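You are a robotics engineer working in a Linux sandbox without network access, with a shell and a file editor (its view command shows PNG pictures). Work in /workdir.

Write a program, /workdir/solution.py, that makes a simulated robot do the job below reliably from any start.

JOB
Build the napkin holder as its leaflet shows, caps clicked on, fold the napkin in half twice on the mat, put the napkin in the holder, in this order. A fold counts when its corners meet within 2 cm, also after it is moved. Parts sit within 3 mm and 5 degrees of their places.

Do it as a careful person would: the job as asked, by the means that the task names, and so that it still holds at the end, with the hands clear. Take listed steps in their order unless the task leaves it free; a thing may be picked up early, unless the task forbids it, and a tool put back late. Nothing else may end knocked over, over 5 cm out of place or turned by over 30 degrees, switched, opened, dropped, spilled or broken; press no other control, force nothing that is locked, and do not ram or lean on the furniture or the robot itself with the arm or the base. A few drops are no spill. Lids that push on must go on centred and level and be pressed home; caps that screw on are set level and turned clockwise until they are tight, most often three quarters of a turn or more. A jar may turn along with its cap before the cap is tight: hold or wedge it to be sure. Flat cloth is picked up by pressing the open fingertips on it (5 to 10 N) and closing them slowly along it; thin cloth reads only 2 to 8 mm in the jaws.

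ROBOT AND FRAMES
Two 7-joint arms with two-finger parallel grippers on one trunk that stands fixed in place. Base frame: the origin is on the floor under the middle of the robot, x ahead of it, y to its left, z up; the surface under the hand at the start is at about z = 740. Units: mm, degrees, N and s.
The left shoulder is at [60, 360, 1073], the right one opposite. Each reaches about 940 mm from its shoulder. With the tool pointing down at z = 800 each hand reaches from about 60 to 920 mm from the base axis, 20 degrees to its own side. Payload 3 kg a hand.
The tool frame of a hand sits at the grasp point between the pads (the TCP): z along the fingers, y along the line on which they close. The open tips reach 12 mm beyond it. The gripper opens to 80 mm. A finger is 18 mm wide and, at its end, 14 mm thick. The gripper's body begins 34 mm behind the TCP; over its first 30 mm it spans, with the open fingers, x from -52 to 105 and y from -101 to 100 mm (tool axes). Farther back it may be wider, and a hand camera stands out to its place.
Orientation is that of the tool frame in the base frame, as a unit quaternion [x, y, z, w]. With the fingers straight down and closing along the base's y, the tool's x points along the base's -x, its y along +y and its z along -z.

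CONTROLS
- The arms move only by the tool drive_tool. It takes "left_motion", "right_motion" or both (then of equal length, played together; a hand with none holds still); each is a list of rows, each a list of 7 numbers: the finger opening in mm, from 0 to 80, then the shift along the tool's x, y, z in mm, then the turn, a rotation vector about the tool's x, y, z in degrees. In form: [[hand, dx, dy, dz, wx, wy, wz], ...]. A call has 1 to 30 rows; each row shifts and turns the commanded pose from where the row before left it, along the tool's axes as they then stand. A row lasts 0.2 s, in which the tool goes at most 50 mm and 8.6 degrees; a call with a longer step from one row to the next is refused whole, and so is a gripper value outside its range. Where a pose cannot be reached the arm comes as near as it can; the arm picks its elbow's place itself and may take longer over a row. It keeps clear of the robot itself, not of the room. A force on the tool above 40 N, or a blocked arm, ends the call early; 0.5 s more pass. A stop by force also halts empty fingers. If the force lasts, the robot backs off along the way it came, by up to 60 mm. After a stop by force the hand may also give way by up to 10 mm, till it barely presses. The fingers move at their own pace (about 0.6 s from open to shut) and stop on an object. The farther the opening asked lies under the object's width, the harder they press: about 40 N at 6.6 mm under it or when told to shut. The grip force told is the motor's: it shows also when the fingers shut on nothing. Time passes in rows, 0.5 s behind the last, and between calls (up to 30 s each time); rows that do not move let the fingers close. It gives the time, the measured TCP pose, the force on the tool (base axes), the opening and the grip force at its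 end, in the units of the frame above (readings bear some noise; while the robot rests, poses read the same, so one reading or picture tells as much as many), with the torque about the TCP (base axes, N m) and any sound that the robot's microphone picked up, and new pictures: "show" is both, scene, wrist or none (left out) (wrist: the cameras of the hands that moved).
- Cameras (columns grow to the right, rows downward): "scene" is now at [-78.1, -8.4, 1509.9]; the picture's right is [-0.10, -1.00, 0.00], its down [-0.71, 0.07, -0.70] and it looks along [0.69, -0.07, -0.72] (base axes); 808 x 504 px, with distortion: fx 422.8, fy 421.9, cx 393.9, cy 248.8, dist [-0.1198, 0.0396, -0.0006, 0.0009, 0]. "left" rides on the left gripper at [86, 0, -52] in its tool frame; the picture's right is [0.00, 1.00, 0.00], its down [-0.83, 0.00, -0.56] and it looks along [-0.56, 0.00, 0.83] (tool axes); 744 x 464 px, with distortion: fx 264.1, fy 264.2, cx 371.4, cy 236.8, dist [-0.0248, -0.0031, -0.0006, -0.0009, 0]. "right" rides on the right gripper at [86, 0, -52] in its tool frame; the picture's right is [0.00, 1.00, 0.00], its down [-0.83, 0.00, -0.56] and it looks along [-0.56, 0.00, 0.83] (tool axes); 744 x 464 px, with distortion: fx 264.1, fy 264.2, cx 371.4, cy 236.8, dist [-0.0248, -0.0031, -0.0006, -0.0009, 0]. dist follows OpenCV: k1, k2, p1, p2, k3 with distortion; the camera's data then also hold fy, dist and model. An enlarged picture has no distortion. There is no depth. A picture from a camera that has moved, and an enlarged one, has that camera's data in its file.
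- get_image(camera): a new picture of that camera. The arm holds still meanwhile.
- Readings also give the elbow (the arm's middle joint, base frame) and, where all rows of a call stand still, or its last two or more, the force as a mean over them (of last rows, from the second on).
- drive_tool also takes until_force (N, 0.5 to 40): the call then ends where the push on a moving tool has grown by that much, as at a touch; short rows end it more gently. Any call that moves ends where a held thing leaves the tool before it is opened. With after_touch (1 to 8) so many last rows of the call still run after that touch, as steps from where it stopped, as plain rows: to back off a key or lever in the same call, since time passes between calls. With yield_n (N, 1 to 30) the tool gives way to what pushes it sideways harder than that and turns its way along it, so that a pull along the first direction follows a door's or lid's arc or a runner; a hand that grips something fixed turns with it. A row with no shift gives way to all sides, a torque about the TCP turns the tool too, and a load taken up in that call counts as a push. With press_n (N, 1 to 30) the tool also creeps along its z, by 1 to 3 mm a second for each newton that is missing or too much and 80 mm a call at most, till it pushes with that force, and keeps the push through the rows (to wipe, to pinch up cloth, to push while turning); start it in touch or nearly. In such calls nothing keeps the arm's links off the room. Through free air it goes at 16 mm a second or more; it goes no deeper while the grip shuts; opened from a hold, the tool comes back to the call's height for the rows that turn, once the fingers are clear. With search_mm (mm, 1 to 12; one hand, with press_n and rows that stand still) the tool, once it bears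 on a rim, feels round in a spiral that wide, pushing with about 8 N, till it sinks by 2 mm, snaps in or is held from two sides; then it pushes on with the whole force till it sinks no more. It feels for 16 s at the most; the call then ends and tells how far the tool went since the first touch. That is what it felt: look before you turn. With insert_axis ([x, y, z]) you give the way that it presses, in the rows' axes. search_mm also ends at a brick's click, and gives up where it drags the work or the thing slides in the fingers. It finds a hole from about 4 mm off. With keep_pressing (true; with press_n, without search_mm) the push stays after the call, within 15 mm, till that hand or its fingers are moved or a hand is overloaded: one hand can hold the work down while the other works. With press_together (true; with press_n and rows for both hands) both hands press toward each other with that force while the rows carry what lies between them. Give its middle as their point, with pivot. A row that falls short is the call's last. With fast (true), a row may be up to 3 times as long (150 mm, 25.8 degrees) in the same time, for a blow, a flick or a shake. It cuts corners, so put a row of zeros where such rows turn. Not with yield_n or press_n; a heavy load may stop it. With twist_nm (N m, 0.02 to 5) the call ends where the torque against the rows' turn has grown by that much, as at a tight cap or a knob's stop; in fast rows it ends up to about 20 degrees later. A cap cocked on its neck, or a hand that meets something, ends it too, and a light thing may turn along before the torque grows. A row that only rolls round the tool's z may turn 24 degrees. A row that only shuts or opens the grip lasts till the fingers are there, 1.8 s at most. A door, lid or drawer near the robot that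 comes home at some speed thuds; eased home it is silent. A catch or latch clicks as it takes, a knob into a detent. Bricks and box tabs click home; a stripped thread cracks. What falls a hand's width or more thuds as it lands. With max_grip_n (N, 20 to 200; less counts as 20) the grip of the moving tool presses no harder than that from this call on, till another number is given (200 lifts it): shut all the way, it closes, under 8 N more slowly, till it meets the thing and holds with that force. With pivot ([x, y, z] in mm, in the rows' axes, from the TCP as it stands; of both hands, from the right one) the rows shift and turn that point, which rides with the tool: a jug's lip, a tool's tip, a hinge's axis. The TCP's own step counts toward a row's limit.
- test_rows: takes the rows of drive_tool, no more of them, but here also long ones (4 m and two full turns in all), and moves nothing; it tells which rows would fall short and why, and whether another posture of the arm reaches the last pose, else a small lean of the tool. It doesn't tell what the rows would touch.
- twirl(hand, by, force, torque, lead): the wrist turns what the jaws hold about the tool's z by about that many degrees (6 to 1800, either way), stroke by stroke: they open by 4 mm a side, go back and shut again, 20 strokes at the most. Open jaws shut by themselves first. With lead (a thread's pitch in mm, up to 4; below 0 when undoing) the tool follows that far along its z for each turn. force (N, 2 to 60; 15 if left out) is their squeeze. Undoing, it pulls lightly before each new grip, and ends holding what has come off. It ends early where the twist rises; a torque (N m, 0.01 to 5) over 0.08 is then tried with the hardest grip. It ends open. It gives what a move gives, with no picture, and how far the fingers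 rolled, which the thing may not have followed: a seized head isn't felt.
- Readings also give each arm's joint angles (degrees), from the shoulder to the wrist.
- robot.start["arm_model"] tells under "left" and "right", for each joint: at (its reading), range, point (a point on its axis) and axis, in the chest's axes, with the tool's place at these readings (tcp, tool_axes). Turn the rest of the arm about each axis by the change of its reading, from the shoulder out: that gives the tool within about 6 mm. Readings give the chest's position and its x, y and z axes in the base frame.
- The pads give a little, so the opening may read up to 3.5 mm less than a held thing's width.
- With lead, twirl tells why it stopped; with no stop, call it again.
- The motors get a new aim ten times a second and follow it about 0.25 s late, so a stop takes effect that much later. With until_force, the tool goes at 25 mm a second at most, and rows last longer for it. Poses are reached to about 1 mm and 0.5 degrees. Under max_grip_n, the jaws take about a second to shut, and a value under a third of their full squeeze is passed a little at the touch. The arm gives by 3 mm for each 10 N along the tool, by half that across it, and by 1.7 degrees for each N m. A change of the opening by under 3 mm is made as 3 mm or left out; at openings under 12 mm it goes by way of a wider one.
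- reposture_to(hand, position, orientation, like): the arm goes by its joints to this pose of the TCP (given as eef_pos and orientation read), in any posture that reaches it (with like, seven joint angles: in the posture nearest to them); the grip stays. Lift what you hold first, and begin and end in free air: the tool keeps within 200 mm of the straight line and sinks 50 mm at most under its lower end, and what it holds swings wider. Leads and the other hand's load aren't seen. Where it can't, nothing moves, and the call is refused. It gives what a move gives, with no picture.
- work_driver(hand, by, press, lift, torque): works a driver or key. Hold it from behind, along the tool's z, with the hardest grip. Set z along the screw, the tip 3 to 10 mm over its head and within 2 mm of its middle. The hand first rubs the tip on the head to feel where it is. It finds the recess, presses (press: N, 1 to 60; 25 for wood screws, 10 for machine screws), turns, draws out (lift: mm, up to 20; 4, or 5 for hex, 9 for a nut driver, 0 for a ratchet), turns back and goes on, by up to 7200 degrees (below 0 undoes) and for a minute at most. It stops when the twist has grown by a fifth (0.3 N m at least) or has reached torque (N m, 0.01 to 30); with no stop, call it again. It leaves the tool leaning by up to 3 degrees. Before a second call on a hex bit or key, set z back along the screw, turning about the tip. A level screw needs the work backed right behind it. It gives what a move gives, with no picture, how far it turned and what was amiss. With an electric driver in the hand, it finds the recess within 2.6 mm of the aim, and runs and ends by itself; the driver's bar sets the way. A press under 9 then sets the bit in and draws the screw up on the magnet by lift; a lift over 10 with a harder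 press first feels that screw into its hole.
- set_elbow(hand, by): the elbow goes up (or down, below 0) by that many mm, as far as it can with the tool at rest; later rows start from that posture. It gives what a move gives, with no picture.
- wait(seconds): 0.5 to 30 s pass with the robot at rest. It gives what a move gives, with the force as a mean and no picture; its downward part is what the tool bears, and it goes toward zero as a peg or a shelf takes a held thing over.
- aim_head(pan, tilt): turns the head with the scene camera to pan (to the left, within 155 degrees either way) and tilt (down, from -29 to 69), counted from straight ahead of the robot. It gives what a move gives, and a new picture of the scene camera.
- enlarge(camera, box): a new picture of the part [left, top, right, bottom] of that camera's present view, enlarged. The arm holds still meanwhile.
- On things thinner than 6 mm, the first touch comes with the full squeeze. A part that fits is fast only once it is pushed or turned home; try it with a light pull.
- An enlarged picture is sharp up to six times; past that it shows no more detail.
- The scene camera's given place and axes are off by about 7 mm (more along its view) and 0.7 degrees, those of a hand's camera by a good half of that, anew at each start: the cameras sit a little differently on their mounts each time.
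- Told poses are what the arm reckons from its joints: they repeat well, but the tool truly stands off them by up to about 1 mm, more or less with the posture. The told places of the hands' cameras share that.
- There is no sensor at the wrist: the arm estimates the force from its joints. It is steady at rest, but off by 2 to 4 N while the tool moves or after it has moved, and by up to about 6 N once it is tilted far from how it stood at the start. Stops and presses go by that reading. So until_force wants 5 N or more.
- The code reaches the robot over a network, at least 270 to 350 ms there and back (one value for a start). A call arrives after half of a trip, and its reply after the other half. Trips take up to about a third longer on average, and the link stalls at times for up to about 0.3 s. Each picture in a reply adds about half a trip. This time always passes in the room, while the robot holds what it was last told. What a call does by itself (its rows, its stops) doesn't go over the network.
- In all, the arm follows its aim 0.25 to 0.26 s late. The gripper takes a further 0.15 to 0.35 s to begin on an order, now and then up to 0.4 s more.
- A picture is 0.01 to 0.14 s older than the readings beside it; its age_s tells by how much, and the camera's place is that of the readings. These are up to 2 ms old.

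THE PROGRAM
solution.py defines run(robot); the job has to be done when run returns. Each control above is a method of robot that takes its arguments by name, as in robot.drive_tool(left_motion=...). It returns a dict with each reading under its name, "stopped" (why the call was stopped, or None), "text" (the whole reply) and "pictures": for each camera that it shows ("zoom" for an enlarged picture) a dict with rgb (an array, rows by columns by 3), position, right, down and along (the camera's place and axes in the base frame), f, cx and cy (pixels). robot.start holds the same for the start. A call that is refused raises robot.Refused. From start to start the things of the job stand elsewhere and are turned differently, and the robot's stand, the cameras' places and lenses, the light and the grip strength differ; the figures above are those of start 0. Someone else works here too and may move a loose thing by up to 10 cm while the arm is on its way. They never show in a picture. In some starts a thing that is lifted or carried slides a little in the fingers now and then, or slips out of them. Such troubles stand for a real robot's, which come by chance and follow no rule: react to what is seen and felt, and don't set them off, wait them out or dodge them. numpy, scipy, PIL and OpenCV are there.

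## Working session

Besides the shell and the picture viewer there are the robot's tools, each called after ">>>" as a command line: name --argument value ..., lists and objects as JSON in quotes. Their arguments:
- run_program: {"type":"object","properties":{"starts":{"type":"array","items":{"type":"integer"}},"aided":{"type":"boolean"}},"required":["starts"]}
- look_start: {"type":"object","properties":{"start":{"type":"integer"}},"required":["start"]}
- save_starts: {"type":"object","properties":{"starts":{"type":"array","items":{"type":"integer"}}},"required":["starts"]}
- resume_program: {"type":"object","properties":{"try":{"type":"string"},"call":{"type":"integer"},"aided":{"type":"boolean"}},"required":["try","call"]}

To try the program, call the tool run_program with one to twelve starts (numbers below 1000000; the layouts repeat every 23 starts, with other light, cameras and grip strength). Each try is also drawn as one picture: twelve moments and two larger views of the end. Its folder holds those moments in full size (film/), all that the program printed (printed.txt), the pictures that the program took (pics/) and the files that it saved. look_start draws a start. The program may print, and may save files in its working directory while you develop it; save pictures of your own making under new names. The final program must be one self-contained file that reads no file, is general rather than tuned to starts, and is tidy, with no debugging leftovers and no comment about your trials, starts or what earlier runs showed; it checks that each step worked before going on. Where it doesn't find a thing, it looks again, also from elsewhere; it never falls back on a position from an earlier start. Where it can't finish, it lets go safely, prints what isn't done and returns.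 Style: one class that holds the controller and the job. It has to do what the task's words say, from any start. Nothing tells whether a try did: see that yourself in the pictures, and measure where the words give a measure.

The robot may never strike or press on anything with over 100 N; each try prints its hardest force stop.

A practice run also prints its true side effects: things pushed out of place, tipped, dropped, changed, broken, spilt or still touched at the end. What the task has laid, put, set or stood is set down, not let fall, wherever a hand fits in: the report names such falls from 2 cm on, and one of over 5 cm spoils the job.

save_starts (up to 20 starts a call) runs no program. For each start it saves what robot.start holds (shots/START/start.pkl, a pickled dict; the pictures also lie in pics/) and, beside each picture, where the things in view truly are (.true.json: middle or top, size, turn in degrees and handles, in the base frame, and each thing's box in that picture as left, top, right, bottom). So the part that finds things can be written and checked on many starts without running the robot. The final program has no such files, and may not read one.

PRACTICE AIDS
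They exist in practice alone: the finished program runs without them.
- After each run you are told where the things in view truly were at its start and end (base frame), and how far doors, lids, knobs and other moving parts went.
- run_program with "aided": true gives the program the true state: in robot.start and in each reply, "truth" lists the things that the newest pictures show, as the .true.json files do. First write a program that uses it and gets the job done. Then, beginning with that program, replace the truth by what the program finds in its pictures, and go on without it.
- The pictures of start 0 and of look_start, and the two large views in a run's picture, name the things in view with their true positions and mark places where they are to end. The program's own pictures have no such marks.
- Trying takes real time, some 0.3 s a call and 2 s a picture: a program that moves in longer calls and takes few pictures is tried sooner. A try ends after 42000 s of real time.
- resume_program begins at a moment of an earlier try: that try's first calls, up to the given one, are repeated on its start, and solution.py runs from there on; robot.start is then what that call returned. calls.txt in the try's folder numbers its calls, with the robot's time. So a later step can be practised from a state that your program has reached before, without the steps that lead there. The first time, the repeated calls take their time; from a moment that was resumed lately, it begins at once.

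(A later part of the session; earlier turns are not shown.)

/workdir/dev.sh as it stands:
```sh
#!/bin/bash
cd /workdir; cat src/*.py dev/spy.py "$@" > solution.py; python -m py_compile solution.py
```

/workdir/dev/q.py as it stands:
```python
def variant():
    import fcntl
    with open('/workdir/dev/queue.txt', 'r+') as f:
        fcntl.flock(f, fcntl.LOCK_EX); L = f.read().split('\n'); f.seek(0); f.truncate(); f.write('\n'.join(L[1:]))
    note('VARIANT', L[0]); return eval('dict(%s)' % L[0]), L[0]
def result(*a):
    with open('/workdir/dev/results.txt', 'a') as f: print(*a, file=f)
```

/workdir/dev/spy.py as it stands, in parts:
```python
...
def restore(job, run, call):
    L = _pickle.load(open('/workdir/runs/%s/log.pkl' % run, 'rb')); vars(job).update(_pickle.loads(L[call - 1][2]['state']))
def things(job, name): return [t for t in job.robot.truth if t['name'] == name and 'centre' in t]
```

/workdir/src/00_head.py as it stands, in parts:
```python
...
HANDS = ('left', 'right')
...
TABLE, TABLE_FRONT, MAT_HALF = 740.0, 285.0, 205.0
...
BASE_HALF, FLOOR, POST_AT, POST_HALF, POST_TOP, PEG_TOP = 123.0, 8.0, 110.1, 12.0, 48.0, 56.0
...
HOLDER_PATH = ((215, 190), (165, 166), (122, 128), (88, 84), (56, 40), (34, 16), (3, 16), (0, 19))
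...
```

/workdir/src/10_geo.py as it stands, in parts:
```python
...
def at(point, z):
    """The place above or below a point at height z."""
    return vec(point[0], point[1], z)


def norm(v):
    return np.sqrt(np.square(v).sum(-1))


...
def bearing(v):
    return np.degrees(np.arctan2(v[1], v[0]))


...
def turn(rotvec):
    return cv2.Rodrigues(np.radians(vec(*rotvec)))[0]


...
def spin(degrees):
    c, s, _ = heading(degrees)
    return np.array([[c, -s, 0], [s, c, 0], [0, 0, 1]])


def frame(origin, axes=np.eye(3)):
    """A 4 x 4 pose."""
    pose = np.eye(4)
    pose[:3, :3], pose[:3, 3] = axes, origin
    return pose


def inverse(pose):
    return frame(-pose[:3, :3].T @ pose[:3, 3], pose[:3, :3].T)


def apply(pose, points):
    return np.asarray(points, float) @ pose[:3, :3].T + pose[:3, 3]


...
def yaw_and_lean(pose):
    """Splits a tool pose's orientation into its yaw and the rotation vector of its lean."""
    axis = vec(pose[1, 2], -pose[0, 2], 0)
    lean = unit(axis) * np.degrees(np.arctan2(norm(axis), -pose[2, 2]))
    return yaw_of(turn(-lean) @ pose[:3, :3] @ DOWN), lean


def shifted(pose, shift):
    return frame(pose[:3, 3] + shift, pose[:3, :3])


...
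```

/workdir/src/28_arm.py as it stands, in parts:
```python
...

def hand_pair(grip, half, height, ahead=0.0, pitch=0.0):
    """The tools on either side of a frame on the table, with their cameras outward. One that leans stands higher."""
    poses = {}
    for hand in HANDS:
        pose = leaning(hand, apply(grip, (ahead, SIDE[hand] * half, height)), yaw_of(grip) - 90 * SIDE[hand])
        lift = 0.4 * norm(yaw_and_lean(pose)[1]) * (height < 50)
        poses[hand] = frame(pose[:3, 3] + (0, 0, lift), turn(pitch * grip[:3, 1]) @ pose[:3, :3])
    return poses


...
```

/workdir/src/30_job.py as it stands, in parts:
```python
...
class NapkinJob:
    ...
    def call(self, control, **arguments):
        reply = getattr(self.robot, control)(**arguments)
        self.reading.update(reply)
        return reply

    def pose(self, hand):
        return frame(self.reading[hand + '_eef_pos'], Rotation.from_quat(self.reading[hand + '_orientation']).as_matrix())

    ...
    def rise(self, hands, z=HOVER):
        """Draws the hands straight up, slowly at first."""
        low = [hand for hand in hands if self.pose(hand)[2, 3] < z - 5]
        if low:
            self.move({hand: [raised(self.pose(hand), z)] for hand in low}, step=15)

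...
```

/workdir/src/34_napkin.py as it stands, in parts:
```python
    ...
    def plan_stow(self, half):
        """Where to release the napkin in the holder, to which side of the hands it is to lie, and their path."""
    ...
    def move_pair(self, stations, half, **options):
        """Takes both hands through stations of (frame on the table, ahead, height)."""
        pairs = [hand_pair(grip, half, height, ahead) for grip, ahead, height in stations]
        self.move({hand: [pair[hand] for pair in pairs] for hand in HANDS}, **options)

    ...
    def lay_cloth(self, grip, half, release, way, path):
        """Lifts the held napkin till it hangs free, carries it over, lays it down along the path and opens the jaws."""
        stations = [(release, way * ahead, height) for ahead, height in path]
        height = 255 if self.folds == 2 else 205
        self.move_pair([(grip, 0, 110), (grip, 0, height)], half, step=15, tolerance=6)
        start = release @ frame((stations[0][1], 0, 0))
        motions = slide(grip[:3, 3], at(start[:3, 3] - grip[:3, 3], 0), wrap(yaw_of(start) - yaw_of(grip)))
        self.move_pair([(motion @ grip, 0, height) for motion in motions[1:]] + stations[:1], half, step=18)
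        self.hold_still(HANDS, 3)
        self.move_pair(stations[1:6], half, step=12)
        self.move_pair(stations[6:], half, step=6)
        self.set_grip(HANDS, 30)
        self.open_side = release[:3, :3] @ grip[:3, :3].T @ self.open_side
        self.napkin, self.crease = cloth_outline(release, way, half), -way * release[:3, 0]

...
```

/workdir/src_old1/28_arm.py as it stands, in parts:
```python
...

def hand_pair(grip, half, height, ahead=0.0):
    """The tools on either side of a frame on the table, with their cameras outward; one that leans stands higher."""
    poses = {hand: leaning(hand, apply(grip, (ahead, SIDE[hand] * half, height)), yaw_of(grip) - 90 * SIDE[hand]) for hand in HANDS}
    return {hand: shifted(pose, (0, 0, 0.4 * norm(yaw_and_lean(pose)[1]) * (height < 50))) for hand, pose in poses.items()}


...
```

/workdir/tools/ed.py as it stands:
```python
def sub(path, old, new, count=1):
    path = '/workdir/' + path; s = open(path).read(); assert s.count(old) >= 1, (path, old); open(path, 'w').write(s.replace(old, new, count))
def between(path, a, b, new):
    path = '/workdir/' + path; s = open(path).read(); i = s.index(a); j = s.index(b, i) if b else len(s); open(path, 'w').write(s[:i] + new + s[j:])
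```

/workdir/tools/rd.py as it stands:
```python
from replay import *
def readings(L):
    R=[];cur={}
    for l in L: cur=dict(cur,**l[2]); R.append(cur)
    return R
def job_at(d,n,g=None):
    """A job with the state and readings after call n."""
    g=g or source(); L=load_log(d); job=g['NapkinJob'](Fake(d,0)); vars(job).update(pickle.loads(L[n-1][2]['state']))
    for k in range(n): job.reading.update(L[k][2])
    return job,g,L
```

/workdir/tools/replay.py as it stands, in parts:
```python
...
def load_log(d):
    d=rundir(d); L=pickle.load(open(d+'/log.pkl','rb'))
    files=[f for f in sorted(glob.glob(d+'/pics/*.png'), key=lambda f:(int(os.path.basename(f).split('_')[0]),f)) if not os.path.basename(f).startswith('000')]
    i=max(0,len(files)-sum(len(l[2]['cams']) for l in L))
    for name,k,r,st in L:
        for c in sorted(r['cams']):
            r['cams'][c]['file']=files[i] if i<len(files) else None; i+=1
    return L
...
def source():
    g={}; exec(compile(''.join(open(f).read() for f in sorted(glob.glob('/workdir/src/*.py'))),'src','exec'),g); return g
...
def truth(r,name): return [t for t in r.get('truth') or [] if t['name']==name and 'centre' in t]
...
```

```bash
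cd /workdir/tools; python - <<'E'
from ed import *
sub('src/34_napkin.py','''        self.move_pair(stations[1:6], half, step=12)
        self.move_pair(stations[6:], half, step=6)
''','''        self.move_pair([station for station in stations[1:] if abs(station[1]) > 25], half, step=12)
        self.move_pair([station for station in stations[1:] if abs(station[1]) <= 25], half, step=6)
''')
sub('src/28_arm.py','''def hand_pair(grip, half, height, ahead=0.0, pitch=0.0):''','''def hand_pair(grip, half, height, ahead=0.0):''')
sub('src/28_arm.py','''        lift = 0.4 * norm(yaw_and_lean(pose)[1]) * (height < 50)
        poses[hand] = frame(pose[:3, 3] + (0, 0, lift), turn(pitch * grip[:3, 1]) @ pose[:3, :3])
''','''        poses[hand] = shifted(pose, (0, 0, 0.4 * norm(yaw_and_lean(pose)[1]) * (height < 50)))
''')
E
cd ..; cat > dev/h1.py <<'E'
PATHS = dict(
 old=HOLDER_PATH,
 arc=((215,190),(175,172),(145,160),(110,143),(80,120),(55,90),(38,55),(28,22),(20,16),(3,16),(0,19)),
 wide=((215,190),(175,176),(140,166),(100,150),(70,126),(45,95),(30,58),(22,22),(16,16),(3,16),(0,19)),
 mid=((215,190),(170,170),(135,150),(100,122),(70,88),(48,52),(34,20),(24,16),(3,16),(0,19)),
)
def main(job):
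    v, name = variant(); restore(job, v['run'], v['call'])
    job.reading.update(job.call('get_image', camera='left'))
    l, r = (job.pose(h)[:3, 3] for h in HANDS)
    grip, half = frame(at((l + r) / 2, TABLE), spin(bearing(l - r) - 90)), norm((l - r)[:2]) / 2
    globals()['HOLDER_PATH'] = PATHS[v['p']]
    release, way, path = job.plan_stow(half)
    I = inverse(frame(at(job.holder[:3, 3], TABLE + FLOOR), release[:3, :3])); out = []
    def now():
        t = things(job, 'napkin')[0]; C = apply(I, t['own_corners'])
        return 'x%s z%s' % (np.round(C[:, 0] * way).astype(int).tolist(), np.round(C[:, 2]).astype(int).tolist())
    mp = job.move_pair
    def mp2(*a, **k): mp(*a, **k); out.append(now())
    job.move_pair = mp2
    job.lay_cloth(grip, half, release, way, path); job.rise(HANDS, 870)
    t = things(job, 'napkin')[0]; C = np.array(t['own_corners'])
    result(name, 'e%d top%d' % (max(norm(a - b) for a in C for b in C), t['top_z'] - TABLE), '|'.join(out[1:3] + [now()]).replace(', ', ','))
E
./dev.sh dev/q.py dev/h1.py; : > dev/results.txt
cat > dev/queue.txt <<'E'
run='185_start64',call=377,p='arc'
run='185_start64',call=377,p='wide'
run='185_start64',call=377,p='mid'
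run='185_start70',call=295,p='arc'
run='185_start70',call=295,p='wide'
run='185_start70',call=295,p='mid'
E
```

```text
(no output)
```

>>> resume_program --try "runs/185_start64" --call 377 --aided true

```text
start 64: the program ran to its end; ended at 813 s after 8 calls; force stops 0; side effects: none; picture: runs/186_start64/film.png
truly, at the start (base frame, mm): holder middle [610.0, -100.0, 768.0], turned -88.0 degrees; snowflake panel middle [564.0, -292.0, 764.0], turned 3.0 degrees; lettered panel middle [566.0, -328.0, 764.0], turned 3.0 degrees; snowflake panel middle [568.0, -364.0, 764.0], turned 3.0 degrees; lettered panel middle [570.0, -400.0, 764.0], turned 3.0 degrees; snow cap middle [768.0, -99.0, 750.0], turned -75.0 degrees; snow cap middle [806.0, -148.0, 750.0], turned -164.0 degrees; snow cap middle [722.0, -349.0, 750.0], turned -90.0 degrees; snow cap middle [786.0, -252.0, 750.0], turned -52.0 degrees; napkin middle [680.0, 281.0, 741.0], its own corners [[533.0, 466.0, 741.0], [493.0, 135.0, 741.0], [828.0, 101.0, 741.0], [865.0, 418.0, 741.0]], 98% lying open; mat top [710.0, 260.0, 740.0], turned 90.0 degrees; holder top [610.0, -100.0, 748.0], turned 92.0 degrees; panel rest middle [567.0, -346.0, 748.0], turned -87.0 degrees; long snowflake arm middle [585.0, -472.0, 746.0], turned -3.0 degrees; long snowflake arm middle [585.0, -538.0, 746.0], turned 1.0 degrees; long snowflake arm middle [735.0, -472.0, 746.0], turned 3.0 degrees
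truly, at the end (base frame, mm): holder middle [607.0, -107.0, 768.0], turned -86.0 degrees; snowflake panel middle [600.0, 3.0, 768.0], turned 4.0 degrees; lettered panel middle [497.0, -114.0, 768.0], turned 94.0 degrees; snowflake panel middle [614.0, -217.0, 768.0], turned 4.0 degrees; lettered panel middle [717.0, -101.0, 768.0], turned 94.0 degrees; snow cap middle [723.0, -210.0, 799.0], turned -60.0 degrees; snow cap middle [504.0, -224.0, 798.0], turned 32.0 degrees; snow cap middle [710.0, 9.0, 798.0], turned -31.0 degrees; snow cap middle [490.0, -4.0, 798.0], turned -8.0 degrees; napkin middle [633.0, 174.0, 742.0], its own corners [[594.0, 280.0, 741.0], [588.0, 280.0, 743.0], [587.0, 277.0, 742.0], [591.0, 274.0, 741.0]], 27% lying open; mat top [710.0, 260.0, 740.0], turned 90.0 degrees; holder top [607.0, -107.0, 748.0], turned 94.0 degrees; panel rest middle [567.0, -348.0, 748.0], turned -86.0 degrees; long snowflake arm middle [585.0, -472.0, 746.0], turned -3.0 degrees; long snowflake arm middle [735.0, -472.0, 746.0], turned 3.0 degrees; long snowflake arm middle [585.0, -538.0, 746.0], turned 1.0 degrees
calls 8 time 813
```

```bash
cd /workdir; cat dev/results.txt
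```

```text
run='185_start64',call=377,p='arc' e7 top14 x[12,6,5,9] z[-7,-5,-6,-7]|x[12,6,5,9] z[-7,-5,-6,-7]|x[12,6,5,9] z[-7,-5,-6,-7]
```

```bash
cd /workdir; sed -i "s/    job.reading.update(job.call('get_image', camera='left'))/    job.grip = dict.fromkeys(HANDS, 2.0); job.call('get_image', camera='left')/" dev/h1.py; ./dev.sh dev/q.py dev/h1.py; : > dev/results.txt
cat > dev/queue.txt <<'E'
run='185_start64',call=377,p='arc'
run='185_start64',call=377,p='wide'
run='185_start64',call=377,p='mid'
run='185_start70',call=295,p='arc'
run='185_start70',call=295,p='wide'
run='185_start70',call=295,p='mid'
E
```

```text
(no output)
```

>>> resume_program --try "runs/185_start64" --call 377 --aided true

```text
start 64: the program ran to its end; ended at 816 s after 9 calls; force stops 0; side effects: none; picture: runs/187_start64/film.png
truly, at the start (base frame, mm): holder middle [610.0, -100.0, 768.0], turned -88.0 degrees; snowflake panel middle [564.0, -292.0, 764.0], turned 3.0 degrees; lettered panel middle [566.0, -328.0, 764.0], turned 3.0 degrees; snowflake panel middle [568.0, -364.0, 764.0], turned 3.0 degrees; lettered panel middle [570.0, -400.0, 764.0], turned 3.0 degrees; snow cap middle [768.0, -99.0, 750.0], turned -75.0 degrees; snow cap middle [806.0, -148.0, 750.0], turned -164.0 degrees; snow cap middle [722.0, -349.0, 750.0], turned -90.0 degrees; snow cap middle [786.0, -252.0, 750.0], turned -52.0 degrees; napkin middle [680.0, 281.0, 741.0], its own corners [[533.0, 466.0, 741.0], [493.0, 135.0, 741.0], [828.0, 101.0, 741.0], [865.0, 418.0, 741.0]], 98% lying open; mat top [710.0, 260.0, 740.0], turned 90.0 degrees; holder top [610.0, -100.0, 748.0], turned 92.0 degrees; panel rest middle [567.0, -346.0, 748.0], turned -87.0 degrees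; long snowflake arm middle [585.0, -472.0, 746.0], turned -3.0 degrees; long snowflake arm middle [585.0, -538.0, 746.0], turned 1.0 degrees; long snowflake arm middle [735.0, -472.0, 746.0], turned 3.0 degrees
truly, at the end (base frame, mm): holder middle [607.0, -107.0, 768.0], turned -86.0 degrees; snowflake panel middle [600.0, 3.0, 768.0], turned 4.0 degrees; lettered panel middle [497.0, -114.0, 768.0], turned 94.0 degrees; snowflake panel middle [614.0, -217.0, 768.0], turned 4.0 degrees; lettered panel middle [717.0, -101.0, 768.0], turned 94.0 degrees; snow cap middle [723.0, -210.0, 799.0], turned -60.0 degrees; snow cap middle [504.0, -224.0, 798.0], turned 32.0 degrees; snow cap middle [710.0, 9.0, 798.0], turned -31.0 degrees; snow cap middle [490.0, -4.0, 798.0], turned -8.0 degrees; napkin middle [590.0, -105.0, 751.0], its own corners [[666.0, -19.0, 751.0], [656.0, -16.0, 749.0], [661.0, -20.0, 750.0], [660.0, -19.0, 750.0]], 26% lying open; mat top [710.0, 260.0, 740.0], turned 90.0 degrees; holder top [607.0, -107.0, 748.0], turned 94.0 degrees; panel rest middle [567.0, -348.0, 748.0], turned -86.0 degrees; long snowflake arm middle [585.0, -472.0, 746.0], turned -3.0 degrees; long snowflake arm middle [735.0, -472.0, 746.0], turned 3.0 degrees; long snowflake arm middle [585.0, -538.0, 746.0], turned 1.0 degrees
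calls 9 time 816
```

>>> resume_program --try "runs/185_start64" --call 377 --aided true

```text
start 64: the program ran to its end; ended at 815 s after 8 calls; force stops 0; side effects: none; picture: runs/188_start64/film.png
truly, at the start (base frame, mm): holder middle [610.0, -100.0, 768.0], turned -88.0 degrees; snowflake panel middle [564.0, -292.0, 764.0], turned 3.0 degrees; lettered panel middle [566.0, -328.0, 764.0], turned 3.0 degrees; snowflake panel middle [568.0, -364.0, 764.0], turned 3.0 degrees; lettered panel middle [570.0, -400.0, 764.0], turned 3.0 degrees; snow cap middle [768.0, -99.0, 750.0], turned -75.0 degrees; snow cap middle [806.0, -148.0, 750.0], turned -164.0 degrees; snow cap middle [722.0, -349.0, 750.0], turned -90.0 degrees; snow cap middle [786.0, -252.0, 750.0], turned -52.0 degrees; napkin middle [680.0, 281.0, 741.0], its own corners [[533.0, 466.0, 741.0], [493.0, 135.0, 741.0], [828.0, 101.0, 741.0], [865.0, 418.0, 741.0]], 98% lying open; mat top [710.0, 260.0, 740.0], turned 90.0 degrees; holder top [610.0, -100.0, 748.0], turned 92.0 degrees; panel rest middle [567.0, -346.0, 748.0], turned -87.0 degrees; long snowflake arm middle [585.0, -472.0, 746.0], turned -3.0 degrees; long snowflake arm middle [585.0, -538.0, 746.0], turned 1.0 degrees; long snowflake arm middle [735.0, -472.0, 746.0], turned 3.0 degrees
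truly, at the end (base frame, mm): holder middle [607.0, -107.0, 768.0], turned -86.0 degrees; snowflake panel middle [600.0, 3.0, 768.0], turned 4.0 degrees; lettered panel middle [497.0, -114.0, 768.0], turned 94.0 degrees; snowflake panel middle [614.0, -218.0, 768.0], turned 4.0 degrees; lettered panel middle [717.0, -101.0, 768.0], turned 94.0 degrees; snow cap middle [723.0, -210.0, 799.0], turned -60.0 degrees; snow cap middle [504.0, -224.0, 798.0], turned 32.0 degrees; snow cap middle [710.0, 9.0, 798.0], turned -31.0 degrees; snow cap middle [490.0, -4.0, 798.0], turned -8.0 degrees; napkin middle [591.0, -108.0, 753.0], its own corners [[661.0, -22.0, 751.0], [650.0, -18.0, 749.0], [657.0, -22.0, 750.0], [655.0, -22.0, 751.0]], 23% lying open; mat top [710.0, 260.0, 740.0], turned 90.0 degrees; holder top [607.0, -107.0, 748.0], turned 94.0 degrees; panel rest middle [567.0, -348.0, 748.0], turned -86.0 degrees; long snowflake arm middle [585.0, -472.0, 746.0], turned -3.0 degrees; long snowflake arm middle [735.0, -472.0, 746.0], turned 3.0 degrees; long snowflake arm middle [585.0, -538.0, 746.0], turned 1.0 degrees
calls 8 time 815
```

>>> resume_program --try "runs/185_start64" --call 377 --aided true

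```text
start 64: the program ran to its end; ended at 816 s after 10 calls; force stops 0; side effects: none; picture: runs/189_start64/film.png
truly, at the start (base frame, mm): holder middle [610.0, -100.0, 768.0], turned -88.0 degrees; snowflake panel middle [564.0, -292.0, 764.0], turned 3.0 degrees; lettered panel middle [566.0, -328.0, 764.0], turned 3.0 degrees; snowflake panel middle [568.0, -364.0, 764.0], turned 3.0 degrees; lettered panel middle [570.0, -400.0, 764.0], turned 3.0 degrees; snow cap middle [768.0, -99.0, 750.0], turned -75.0 degrees; snow cap middle [806.0, -148.0, 750.0], turned -164.0 degrees; snow cap middle [722.0, -349.0, 750.0], turned -90.0 degrees; snow cap middle [786.0, -252.0, 750.0], turned -52.0 degrees; napkin middle [680.0, 281.0, 741.0], its own corners [[533.0, 466.0, 741.0], [493.0, 135.0, 741.0], [828.0, 101.0, 741.0], [865.0, 418.0, 741.0]], 98% lying open; mat top [710.0, 260.0, 740.0], turned 90.0 degrees; holder top [610.0, -100.0, 748.0], turned 92.0 degrees; panel rest middle [567.0, -346.0, 748.0], turned -87.0 degrees; long snowflake arm middle [585.0, -472.0, 746.0], turned -3.0 degrees; long snowflake arm middle [585.0, -538.0, 746.0], turned 1.0 degrees; long snowflake arm middle [735.0, -472.0, 746.0], turned 3.0 degrees
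truly, at the end (base frame, mm): holder middle [607.0, -107.0, 768.0], turned -86.0 degrees; snowflake panel middle [600.0, 3.0, 768.0], turned 4.0 degrees; lettered panel middle [497.0, -114.0, 768.0], turned 94.0 degrees; snowflake panel middle [614.0, -217.0, 768.0], turned 4.0 degrees; lettered panel middle [717.0, -101.0, 768.0], turned 94.0 degrees; snow cap middle [723.0, -210.0, 799.0], turned -60.0 degrees; snow cap middle [504.0, -224.0, 798.0], turned 32.0 degrees; snow cap middle [710.0, 9.0, 798.0], turned -31.0 degrees; snow cap middle [490.0, -4.0, 798.0], turned -8.0 degrees; napkin middle [614.0, -99.0, 751.0], its own corners [[691.0, -13.0, 751.0], [679.0, -11.0, 749.0], [684.0, -14.0, 749.0], [684.0, -12.0, 751.0]], 25% lying open; mat top [710.0, 260.0, 740.0], turned 90.0 degrees; holder top [607.0, -107.0, 748.0], turned 94.0 degrees; panel rest middle [567.0, -348.0, 748.0], turned -86.0 degrees; long snowflake arm middle [585.0, -472.0, 746.0], turned -3.0 degrees; long snowflake arm middle [735.0, -472.0, 746.0], turned 3.0 degrees; long snowflake arm middle [585.0, -538.0, 746.0], turned 1.0 degrees
calls 10 time 816
```

```bash
cd /workdir; cat dev/results.txt
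```

```text
run='185_start64',call=377,p='arc' e10 top23 x[160,150,152,153] z[23,28,21,27]|x[90,79,84,83] z[3,1,2,2]|x[65,55,60,59] z[3,1,2,2]
run='185_start64',call=377,p='wide' e11 top41 x[159,147,149,151] z[23,27,20,26]|x[77,66,73,70] z[2,1,2,2]|x[60,49,56,54] z[3,1,2,3]
run='185_start64',call=377,p='mid' e12 top25 x[163,144,149,152] z[20,24,19,24]|x[107,103,107,105] z[18,1,4,7]|x[90,78,83,83] z[3,1,1,3]
```

```bash
cd /workdir; for d in runs/18[6-9]_*; do stat -c '%y %n' $d/solution.py $d/start.pkl $d/log.pkl $d/film.png | cut -c12-19,36-; done; ps aux --sort=-%cpu | head -5 | cut -c1-160; uptime
```

```text
02:52:14 runs/186_start64/solution.py
03:03:28 runs/186_start64/start.pkl
03:03:48 runs/186_start64/log.pkl
00:00:00 runs/186_start64/film.png
03:23:18 runs/187_start64/solution.py
03:23:38 runs/187_start64/start.pkl
03:25:01 runs/187_start64/log.pkl
00:00:00 runs/187_start64/film.png
03:25:26 runs/188_start64/solution.py
03:25:51 runs/188_start64/start.pkl
03:27:36 runs/188_start64/log.pkl
00:00:00 runs/188_start64/film.png
03:27:55 runs/189_start64/solution.py
03:28:14 runs/189_start64/start.pkl
03:30:05 runs/189_start64/log.pkl
00:00:00 runs/189_start64/film.png
USER       PID %CPU %MEM    VSZ   RSS TTY      STAT START   TIME COMMAND
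root         1  0.2  0.3  66196 14324 ?        S<Ll Jan01   4:59 /process_api --firecracker-init --addr 0.0.0.0:2024 --max-ws-buffer-size 32768 --block-local-co
root     17944  0.2  0.0      0     0 ?        I    00:15   0:24 [kdamond.0]
root        15  0.0  0.0      0     0 ?        I    Jan01   0:07 [rcu_preempt]
 03:38:05 up 1 day, 13:44,  0 users,  load average: 0.00, 0.00, 0.00
```

View /workdir/runs/189_start64/film.png

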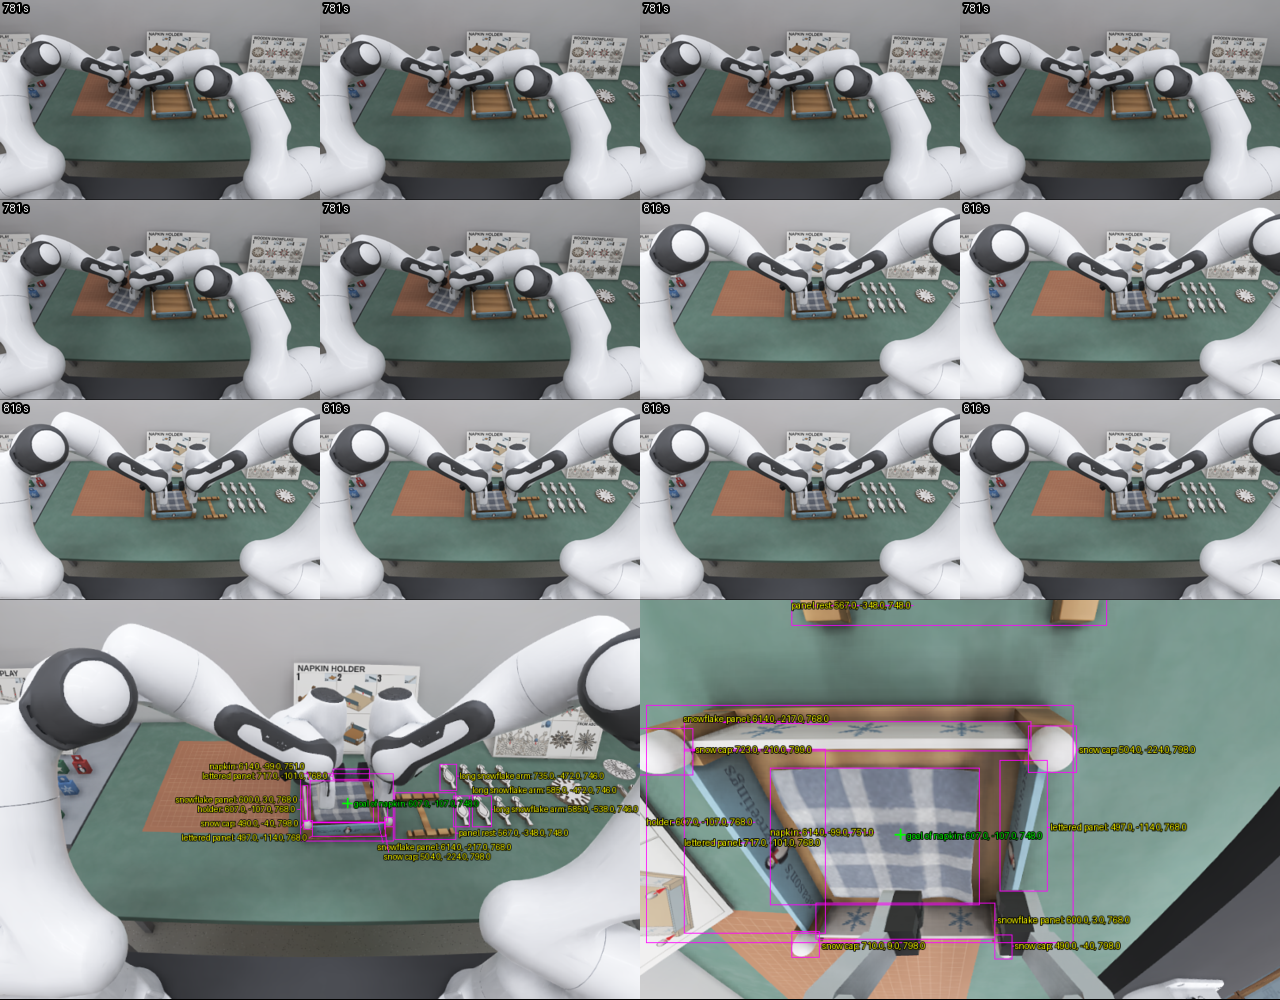

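```bash
cd /workdir/tools; cat > cp2.py <<'E'
from rd import *
from scipy.spatial.transform import Rotation
g=source()
for d in sys.argv[1:]:
    d='/workdir/runs/'+d; L=load_log(d); R=readings(L); H=None
    for n,(name,k,r,st) in enumerate(L,1):
        H=(truth(r,'holder') or [H])[0]
        if k.get('until_force') and ('set_on_peg' in st or 'click_on' in st):
            h='left' if 'left_motion' in k else 'right'; p=np.array(r[h+'_eef_pos']); Rm=Rotation.from_quat(r[h+'_orientation']).as_matrix()
            c=min(truth(r,'snow cap'),key=lambda t:np.linalg.norm(np.array(t['centre'])-p))
            P=g['frame']((*H['centre'][:2],740),g['spin'](H['yaw'])); pegs=[(P@g['cap_frame'](i))[:3,3] for i in range(4)]; peg=min(pegs,key=lambda q:np.linalg.norm(q-p))
            X=Rm[:,0]*(1,1,0); X/=np.linalg.norm(X); Y=Rm[:,1]; e=np.array(c['centre'])-peg; ih=np.array(c['centre'])-p
            print(d[-7:],n,h[0],'peg' if 'set_on_peg' in st else 'CLK','lean%3.0f'%np.degrees(np.arcsin(-Rm[2,0])),'z%.1f'%p[2],'F',np.round(r[h+'_contact_force']).astype(int),'cap z%d tilt%d'%(c['centre'][2],c['tilt']),'offpeg %.0f %.0f'%(e@X,e@Y),'inhand %.1f %.1f %.1f'%(ih@X,ih@Y,ih[2]),r.get('heard') or '', 'stop' if r['stopped'] else '')
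E
python cp2.py 185_start64 185_start68 185_start69 185_start70; sed -n '/^#29[4-9]/,$p' ../runs/185_start69/spy.txt | cut -c1-150 | head -30
```

```text
start64 188 r peg lean -0 z803.6 F [-1  1  2] cap z799 tilt1 offpeg -2 -0 inhand 0.1 -0.3 -4.6  stop
start64 194 r CLK lean  0 z819.6 F [-4 -6 24] cap z798 tilt1 offpeg 1 -1 inhand -0.1 0.6 -21.6 snap 
start64 209 r peg lean -0 z803.8 F [0 1 2] cap z799 tilt1 offpeg 0 0 inhand -0.8 -0.2 -4.8  stop
start64 219 r CLK lean  0 z819.6 F [-6 -3 22] cap z798 tilt0 offpeg 0 0 inhand -0.5 -0.3 -21.6 snap 
start64 234 r peg lean  0 z802.5 F [1 0 6] cap z799 tilt0 offpeg -2 1 inhand -0.8 -0.0 -3.5  
start64 241 r CLK lean  1 z820.8 F [-5 -1 21] cap z799 tilt0 offpeg -1 1 inhand -0.0 0.1 -21.8  
start64 247 r CLK lean  0 z820.7 F [-5 -1 25] cap z799 tilt0 offpeg 1 -1 inhand -1.5 -0.4 -21.7  
start64 265 r peg lean-22 z806.7 F [0 2 1] cap z799 tilt0 offpeg 2 1 inhand 0.6 0.1 -7.7  stop
start64 271 r CLK lean  0 z819.5 F [-6  0 25] cap z798 tilt0 offpeg 1 1 inhand 0.7 0.1 -21.5 snap 
start68 101 r peg lean -0 z804.2 F [0 0 0] cap z799 tilt0 offpeg 1 -1 inhand 0.2 -0.6 -5.2  stop
start68 107 r CLK lean  1 z820.1 F [-4 -6 20] cap z798 tilt0 offpeg 0 -0 inhand 0.9 -0.6 -22.1 snap 
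start68 122 r peg lean  0 z808.8 F [-1 -2 -1] cap z805 tilt2 offpeg -1 -0 inhand 0.4 -0.8 -3.8  stop
start68 129 r peg lean -0 z808.6 F [-1 -2 -1] cap z805 tilt2 offpeg -1 1 inhand 0.2 0.2 -3.6  stop
start68 135 r peg lean  0 z802.9 F [ 0 -1  3] cap z799 tilt2 offpeg 0 0 inhand 0.5 -0.3 -3.9  
start68 141 r CLK lean  1 z820.2 F [-4 -2 19] cap z798 tilt0 offpeg -1 -0 inhand 2.4 -0.9 -22.2 snap 
start68 157 r peg lean -0 z804.2 F [ 0 -3  4] cap z799 tilt0 offpeg -0 -0 inhand 0.5 -0.5 -5.2  
start68 163 r CLK lean  0 z820.6 F [-1 -1  2] cap z798 tilt0 offpeg 0 -1 inhand 0.4 -0.7 -22.6 snap stop
start68 179 l peg lean-12 z810.7 F [0 0 0] cap z805 tilt0 offpeg -1 -1 inhand -1.4 0.3 -5.7  stop
start68 186 l peg lean-12 z811.4 F [-2  1  0] cap z806 tilt0 offpeg -4 -1 inhand -1.5 1.2 -5.4  stop
start68 193 l peg lean-12 z804.7 F [-3  1  6] cap z799 tilt0 offpeg -1 -1 inhand -1.5 0.4 -5.7  
start68 200 l CLK lean -0 z819.9 F [-8  3 21] cap z798 tilt0 offpeg -1 0 inhand -0.1 0.9 -21.9 snap 
start69 120 r peg lean -0 z803.3 F [-1  0  0] cap z799 tilt0 offpeg 1 0 inhand -0.1 0.2 -4.3  stop
start69 126 r CLK lean  0 z820.3 F [ 0 -2  4] cap z798 tilt0 offpeg 1 -0 inhand 0.6 0.7 -22.3 snap stop
start69 143 r peg lean  0 z808.8 F [ 1 -1  0] cap z805 tilt0 offpeg -2 1 inhand -0.9 -0.2 -3.8  stop
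start69 150 r peg lean -0 z809.5 F [1 0 0] cap z806 tilt0 offpeg -3 1 inhand -0.4 -0.1 -3.5  stop
start69 156 r peg lean -0 z802.8 F [ 0 -1  0] cap z799 tilt0 offpeg 0 1 inhand -0.0 0.2 -3.8  stop
start69 162 r CLK lean  0 z821.1 F [-8 -2 26] cap z799 tilt0 offpeg -1 1 inhand 1.3 -0.0 -22.1  
start69 168 r CLK lean  0 z821.1 F [-8 -3 28] cap z799 tilt0 offpeg 1 0 inhand -0.9 0.5 -22.1  
start69 192 r peg lean -0 z809.9 F [0 0 1] cap z806 tilt0 offpeg -2 -1 inhand 0.3 -0.3 -3.9  stop
start69 206 r peg lean  0 z810.3 F [ 1 -1  0] cap z806 tilt0 offpeg -4 -0 inhand 0.3 0.4 -4.3  stop
start69 222 r peg lean -0 z809.2 F [0 0 0] cap z805 tilt1 offpeg 0 -1 inhand 1.1 -0.1 -4.2  stop
start69 235 r peg lean  0 z803.5 F [1 0 3] cap z799 tilt0 offpeg -1 -1 inhand 0.5 -0.4 -4.5  
start69 245 r CLK lean  0 z820.0 F [-8 -2 26] cap z798 tilt0 offpeg 0 -1 inhand 1.8 -0.6 -22.0 snap 
start69 261 r peg lean 12 z811.0 F [ 0 -1  1] cap z806 tilt0 offpeg -0 -0 inhand -0.2 -0.4 -5.0  stop
start69 267 r peg lean 12 z810.4 F [ 0  0 -1] cap z805 tilt0 offpeg -1 0 inhand 0.1 -0.4 -5.4  stop
start69 275 r peg lean 12 z811.4 F [ 0  1 -1] cap z806 tilt0 offpeg 1 0 inhand -0.3 -0.2 -5.4  stop
start69 281 r peg lean 12 z810.5 F [ 1 -1  0] cap z805 tilt1 offpeg -1 1 inhand -0.0 0.6 -5.5  stop
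start69 287 r peg lean 12 z811.4 F [-1  0  1] cap z806 tilt0 offpeg -4 0 inhand -0.1 -0.2 -5.4  stop
start69 293 r peg lean 12 z811.4 F [0 0 2] cap z806 tilt0 offpeg 3 0 inhand -0.0 0.7 -5.4  stop
start70 104 r peg lean  0 z804.3 F [ 0 -2  1] cap z799 tilt0 offpeg -1 0 inhand -0.2 0.3 -5.3  stop
start70 110 r CLK lean  0 z819.8 F [-5 -3 22] cap z798 tilt1 offpeg -2 -0 inhand -0.3 0.1 -21.8 snap 
start70 126 r peg lean  0 z803.8 F [-2  0  0] cap z799 tilt1 offpeg 0 2 inhand -0.7 0.6 -4.8  stop
start70 132 r CLK lean  0 z819.9 F [-4 -2 24] cap z798 tilt0 offpeg 1 1 inhand -0.5 -0.7 -21.9 snap 
start70 147 r peg lean 12 z805.3 F [-1 -2  4] cap z799 tilt0 offpeg 1 -1 inhand 0.0 -0.5 -6.3  
start70 153 r CLK lean  0 z819.9 F [-6 -2 17] cap z798 tilt0 offpeg 0 0 inhand -1.3 1.3 -21.9 snap 
start70 179 l peg lean -0 z802.8 F [-1 -1  5] cap z799 tilt0 offpeg -1 -0 inhand -0.5 -0.4 -3.8  
start70 186 l CLK lean -0 z821.4 F [-6  4 20] cap z799 tilt0 offpeg 0 -0 inhand 1.6 -0.1 -22.4 snap 
#294 set_on_peg>rise  r [447.3, -339.3, 850.5] w21.0 F[0, 0, -1]
#294    TROUBLE the cap doesn't go over its peg
#295 set_down>rise  r [446.9, -339.4, 899.3] w21.0 F[1, 0, -1]
#296 set_down>travel  r [556.1, -227.1, 864.1] w21.0 F[0, 0, 0]
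#297 fit_cap>set_down camera=right
#297    track track_holder sup 0.95 step [ 0.14 -0.24  0.29  0.01 -0.05  0.23]
#298 fit_cap>set_down  r [556.1, -227.0, 808.6] w21.0 F[0, -1, 0]
#299 fit_cap>set_down until_force=6 r [557.2, -229.2, 763.3] w21.0 F[-1, 0, -1] STOP stopped in row 17 (right hand): the force on the tool changed by 
#300 loosen>set_grip  r [557.3, -229.1, 763.3] w34.2 F[0, 0, -2]
#301 let_go>rise  r [557.1, -228.6, 849.9] w34.2 F[0, 0, -1]
#302 build>rise  r [556.8, -228.9, 899.8] w34.2 F[0, -1, -1]
#303 views>travel  r [661.6, -227.9, 950.3] w34.2 F[0, -1, -3]
#304 see_caps>views camera=right
#305 views>travel  r [633.5, -227.1, 1039.9] w34.2 F[-1, 1, -1]
#306 see_caps>views camera=right
#307 pick>travel  r [783.9, -618.8, 835.8] w34.2 F[0, 0, -2]
#308 fit_cap>pick camera=right
#308    TROUBLE the cap isn't where it was
#309 park>travel  r [479.8, -699.7, 1020.1] w34.2 F[0, -1, -1]
```

```bash
cd /workdir/tools; cat > pp.py <<'E'
from rd import *
from scipy.spatial.transform import Rotation
g=source()
for d in sys.argv[1:]:
    d='/workdir/runs/'+d; L=load_log(d); R=readings(L); H=None
    for n,(name,k,r,st) in enumerate(L,1):
        H=(truth(r,'holder') or [H])[0]
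        if name=='drive_tool' and 'slot_in' in st and 'line_up' not in st and 'travel' not in st:
            h='left' if 'left_motion' in k else 'right'; p=np.array(r[h+'_eef_pos']); Rm=Rotation.from_quat(r[h+'_orientation']).as_matrix()
            c=min(truth(r,'snowflake panel')+truth(r,'lettered panel'),key=lambda t:np.linalg.norm(np.array(t['centre'])-p))
            P=g['frame']((*H['centre'][:2],740),g['spin'](g['wrap'](H['yaw'],90))); e=g['apply'](g['inverse'](P),c['centre'])
            print(d[-7:],n,h[0],c['name'][:4],len(k[h+'_motion']),'p',p.round(),'yaw%4.0f'%g['yaw_and_lean'](g['frame'](p,Rm))[0],'F',np.round(r[h+'_contact_force']).astype(int),'H',H['centre'][:2],H['yaw'],'e',e.round(1),c['yaw'],'tilt',c['tilt'],c['foot_top_z'],'stop' if r['stopped'] else '')
E
python pp.py 185_start64 185_start68; grep -n "track_holder\|locate_held" ../runs/185_start64/spy.txt | sed -n 12,34p | cut -c1-110
```

```text
start64 31 r lett 30 p [ 498. -125.  811.] yaw  93 F [0 0 1] H [608.0, -101.0] -87.0 e [-110.1    0.8   59. ] 93.0 tilt 2 [779.0, 819.0] 
start64 32 r lett 2 p [ 499. -125.  808.] yaw  92 F [-1  1  0] H [608.0, -101.0] -87.0 e [-110.1    1.8   56. ] 92.0 tilt 0 [776.0, 816.0] 
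start64 33 r lett 8 p [ 499. -125.  780.] yaw  93 F [-4  1  7] H [608.0, -101.0] -88.0 e [-110.1   -0.2   28. ] 93.0 tilt 0 [748.0, 787.0] 
start64 49 r lett 1 p [ 713. -116.  828.] yaw  93 F [0 3 1] H [608.0, -101.0] -88.0 e [107.1   1.3  77. ] 93.0 tilt 14 [795.0, 839.0] 
start64 50 r lett 30 p [ 716. -116.  809.] yaw  93 F [-2  3  2] H [606.0, -102.0] -87.0 e [110.1  -0.8  57. ] 93.0 tilt 2 [777.0, 818.0] 
start64 51 r lett 2 p [ 717. -117.  807.] yaw  93 F [0 1 2] H [607.0, -102.0] -87.0 e [110.1  -0.8  55. ] 93.0 tilt 1 [774.0, 815.0] 
start64 52 r lett 8 p [ 718. -116.  780.] yaw  93 F [-3  0  4] H [607.0, -102.0] -87.0 e [110.1  -0.8  28. ] 93.0 tilt 0 [748.0, 787.0] 
start64 67 r snow 30 p [ 591. -215.  810.] yaw   3 F [-1  1 -1] H [606.0, -103.0] -88.0 e [   1.2 -110.1   58. ] 3.0 tilt 2 [778.0, 818.0] 
start64 68 r snow 1 p [ 592. -214.  808.] yaw   3 F [-1  0  0] H [606.0, -103.0] -88.0 e [   1.2 -110.1   56. ] 2.0 tilt 0 [776.0, 816.0] 
start64 69 r snow 8 p [ 592. -215.  780.] yaw   3 F [-2  1  3] H [606.0, -104.0] -88.0 e [   1.2 -110.1   28. ] 2.0 tilt 0 [748.0, 787.0] 
start64 93 r snow 1 p [582.  -2. 829.] yaw   2 F [0 2 0] H [606.0, -104.0] -88.0 e [ -0.3 105.1  78. ] 2.0 tilt 15 [797.0, 838.0] 
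start64 94 r snow 30 p [581.   1. 813.] yaw   1 F [0 1 4] H [606.0, -105.0] -88.0 e [ -0.3 107.1  62. ] 1.0 tilt 4 [776.0, 828.0] 
start64 95 r snow 3 p [581.   3. 809.] yaw   1 F [-1  2  4] H [607.0, -105.0] -88.0 e [ -1.2 108.1  59. ] 1.0 tilt 5 [769.0, 828.0] 
start64 96 r snow 8 p [581.   3. 796.] yaw   1 F [0 1 0] H [607.0, -105.0] -88.0 e [  0.8 108.   48. ] 1.0 tilt 12 [748.0, 828.0] stop
start64 112 r snow 1 p [582.  -4. 829.] yaw   1 F [ 0 -1 -1] H [606.0, -105.0] -88.0 e [ -0.3 105.1  77. ] 1.0 tilt 15 [797.0, 838.0] 
start64 113 r snow 30 p [580.  -1. 813.] yaw   1 F [-2  0  3] H [606.0, -106.0] -88.0 e [ -1.3 106.1  62. ] 1.0 tilt 5 [776.0, 828.0] 
start64 114 r snow 3 p [580.   1. 809.] yaw   1 F [-2 -1  5] H [607.0, -106.0] -88.0 e [ -2.3 107.1  59. ] 1.0 tilt 5 [770.0, 828.0] 
start64 115 r snow 8 p [581.   1. 796.] yaw   1 F [1 2 2] H [607.0, -106.0] -88.0 e [ -0.2 108.1  48. ] 1.0 tilt 12 [748.0, 828.0] stop
start64 131 r snow 1 p [581.  -5. 828.] yaw   1 F [0 2 1] H [606.0, -106.0] -87.0 e [  0.5 105.1  77. ] 1.0 tilt 15 [797.0, 837.0] 
start64 132 r snow 30 p [582.  -1. 812.] yaw   1 F [-1  1  4] H [602.0, -107.0] -87.0 e [  5.6 106.9  61. ] 1.0 tilt 5 [774.0, 828.0] 
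start64 133 r snow 2 p [581.  -0. 809.] yaw   1 F [-1  0  5] H [602.0, -107.0] -87.0 e [  5.7 107.9  59. ] 1.0 tilt 5 [770.0, 828.0] 
start64 134 r snow 8 p [582.   0. 796.] yaw   1 F [0 1 2] H [604.0, -106.0] -87.0 e [  5.6 106.9  48. ] 1.0 tilt 12 [748.0, 829.0] stop
start64 150 r snow 1 p [580.  -6. 829.] yaw   2 F [ 0  0 -1] H [604.0, -106.0] -87.0 e [  0.4 104.1  77. ] 1.0 tilt 15 [797.0, 837.0] 
start64 151 r snow 30 p [579.  -2. 812.] yaw   1 F [0 2 4] H [605.0, -108.0] -88.0 e [ -1.3 107.1  61. ] 1.0 tilt 5 [774.0, 828.0] 
start64 152 r snow 2 p [579.  -0. 809.] yaw   1 F [0 0 5] H [606.0, -108.0] -88.0 e [ -2.2 108.1  59. ] 1.0 tilt 5 [770.0, 828.0] 
start64 153 r snow 8 p [579.  -0. 796.] yaw   1 F [-2  0  2] H [605.0, -108.0] -88.0 e [  0.8 108.   48. ] 1.0 tilt 12 [748.0, 828.0] stop
start64 169 r snow 1 p [580.  -4. 828.] yaw   3 F [0 1 1] H [605.0, -108.0] -88.0 e [ -1.2 109.1  77. ] 4.0 tilt 15 [797.0, 837.0] 
start64 170 r snow 30 p [578.   0. 809.] yaw   4 F [-1  0 -1] H [605.0, -108.0] -86.0 e [  1.7 110.2  58. ] 4.0 tilt 1 [777.0, 818.0] 
start64 171 r snow 1 p [578.   1. 808.] yaw   4 F [ 1  1 -2] H [605.0, -108.0] -86.0 e [  1.7 110.2  56. ] 4.0 tilt 1 [776.0, 817.0] 
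start64 172 r snow 8 p [578.   1. 780.] yaw   4 F [-2  2  4] H [605.0, -108.0] -86.0 e [  1.7 110.2  28. ] 4.0 tilt 0 [748.0, 787.0] 
start68 31 r lett 30 p [441.  -6. 810.] yaw  90 F [ 0 -1 -1] H [551.0, 13.0] -90.0 e [-110.    0.   57.] 90.0 tilt 1 [777.0, 817.0] 
start68 32 r lett 1 p [441.  -6. 808.] yaw  90 F [-1 -1 -1] H [551.0, 13.0] -90.0 e [-110.    0.   56.] 90.0 tilt 0 [776.0, 816.0] 
start68 33 r lett 8 p [442.  -5. 780.] yaw  90 F [-1 -1  2] H [551.0, 14.0] -90.0 e [-109.   -1.   28.] 90.0 tilt 0 [748.0, 787.0] 
start68 48 r lett 1 p [655.  -4. 829.] yaw  90 F [ 0 -2 -2] H [551.0, 14.0] -90.0 e [107.   1.  76.] 90.0 tilt 15 [796.0, 837.0] 
start68 49 r lett 30 p [659.  -6. 811.] yaw  91 F [ 0 -1 -1] H [549.0, 12.0] -89.0 e [110.   -0.9  58. ] 91.0 tilt 2 [777.0, 819.0] 
start68 50 r lett 2 p [661.  -6. 808.] yaw  91 F [ 0  0 -2] H [550.0, 12.0] -89.0 e [110.   -0.9  55. ] 91.0 tilt 1 [774.0, 816.0] 
start68 51 r lett 8 p [661.  -6. 780.] yaw  91 F [-3 -1  3] H [550.0, 12.0] -89.0 e [110.   -0.9  28. ] 91.0 tilt 0 [748.0, 787.0] 
start68 66 r snow 30 p [ 532. -100.  811.] yaw   1 F [ 0 -1 -1] H [548.0, 10.0] -89.0 e [   0.1 -110.    58. ] 1.0 tilt 2 [777.0, 819.0] 
start68 67 r snow 2 p [ 532. -100.  809.] yaw   1 F [ 1 -1 -2] H [548.0, 10.0] -89.0 e [   0.1 -110.    56. ] 1.0 tilt 1 [775.0, 816.0] 
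start68 68 r snow 8 p [533. -99. 780.] yaw   1 F [ 1 -2  2] H [548.0, 10.0] -89.0 e [   1.1 -109.    28. ] 1.0 tilt 0 [748.0, 787.0] 
start68 83 r snow 1 p [528. 114. 829.] yaw   1 F [ 0 -1 -2] H [548.0, 10.0] -89.0 e [ -0.1 107.   77. ] 1.0 tilt 15 [796.0, 837.0] 
start68 84 r snow 30 p [527. 118. 810.] yaw   0 F [-1  0 -3] H [546.0, 9.0] -90.0 e [ -1. 109.  57.] 0.0 tilt 2 [777.0, 818.0] 
start68 85 r snow 2 p [527. 119. 807.] yaw   0 F [0 0 0] H [546.0, 9.0] -90.0 e [ -1. 109.  54.] 0.0 tilt 0 [774.0, 815.0] 
start68 86 r snow 8 p [527. 119. 780.] yaw   0 F [ 0 -1  0] H [546.0, 9.0] -90.0 e [  0. 110.  28.] 0.0 tilt 0 [748.0, 787.0] 
83:#66    track track_holder sup 1.00 step [-0.22  0.04  0.35 -0.06  0.07 -0.01]
111:#90    track locate_held sup 0.99 step [-0.3  -1.32  0.03  0.17  0.29  0.19]
112:#90    track track_holder sup 0.78 step [-1.6   0.18 -0.24 -0.07  0.06 -0.19]
115:#92    track locate_held sup 1.00 step [ 0.23  0.56  0.08 -0.02 -0.01 -0.22]
116:#92    track track_holder sup 1.00 step [-1.94  2.3  -0.33 -0.02  0.04 -1.17]
125:#99    track track_holder sup 0.95 step [ 1.47 -1.3   0.01  0.08  0.01  1.12]
137:#109    track locate_held sup 0.99 step [-0.65 -1.29  0.03  0.15  0.59  0.11]
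138:#109    track track_holder sup 0.77 step [-0.66 -0.07 -0.36 -0.1   0.04 -0.  ]
141:#111    track locate_held sup 1.00 step [ 0.46  0.4   0.15 -0.    0.11 -0.2 ]
142:#111    track track_holder sup 0.94 step [-1.95  2.05 -0.39 -0.06  0.07 -1.2 ]
151:#118    track track_holder sup 0.96 step [ 1.25 -1.98 -0.06  0.1   0.02  1.39]
163:#128    track locate_held sup 1.00 step [ 0.43 -0.02  0.04  0.03 -0.02  0.03]
164:#128    track track_holder sup 0.76 step [-0.23 -0.19 -0.08 -0.07  0.04 -0.03]
167:#130    track locate_held sup 0.99 step [ 0.15  0.03  0.17 -0.03 -0.16  0.01]
168:#130    track track_holder sup 0.88 step [-2.11  2.04 -0.51 -0.06  0.07 -1.2 ]
177:#137    track track_holder sup 0.95 step [1.99 0.01 0.09 0.07 0.02 1.27]
189:#147    track locate_held sup 0.97 step [-0.22 -0.3  -0.11 -0.07 -0.05  0.57]
190:#147    track track_holder sup 0.79 step [-0.52 -0.3  -0.34 -0.07  0.05 -0.03]
193:#149    track locate_held sup 0.97 step [ 0.06  0.37  0.05 -0.07  0.04 -0.04]
194:#149    track track_holder sup 0.83 step [-2.25  2.2  -0.06 -0.01  0.   -1.14]
203:#156    track track_holder sup 0.96 step [ 0.99 -2.25  0.02  0.07  0.05  0.98]
215:#166    track locate_held sup 1.00 step [ 0.49 -0.06  0.05  0.02  0.02 -0.06]
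216:#166    track track_holder sup 0.78 step [-0.65 -0.49 -0.21 -0.08  0.06 -0.03]
```

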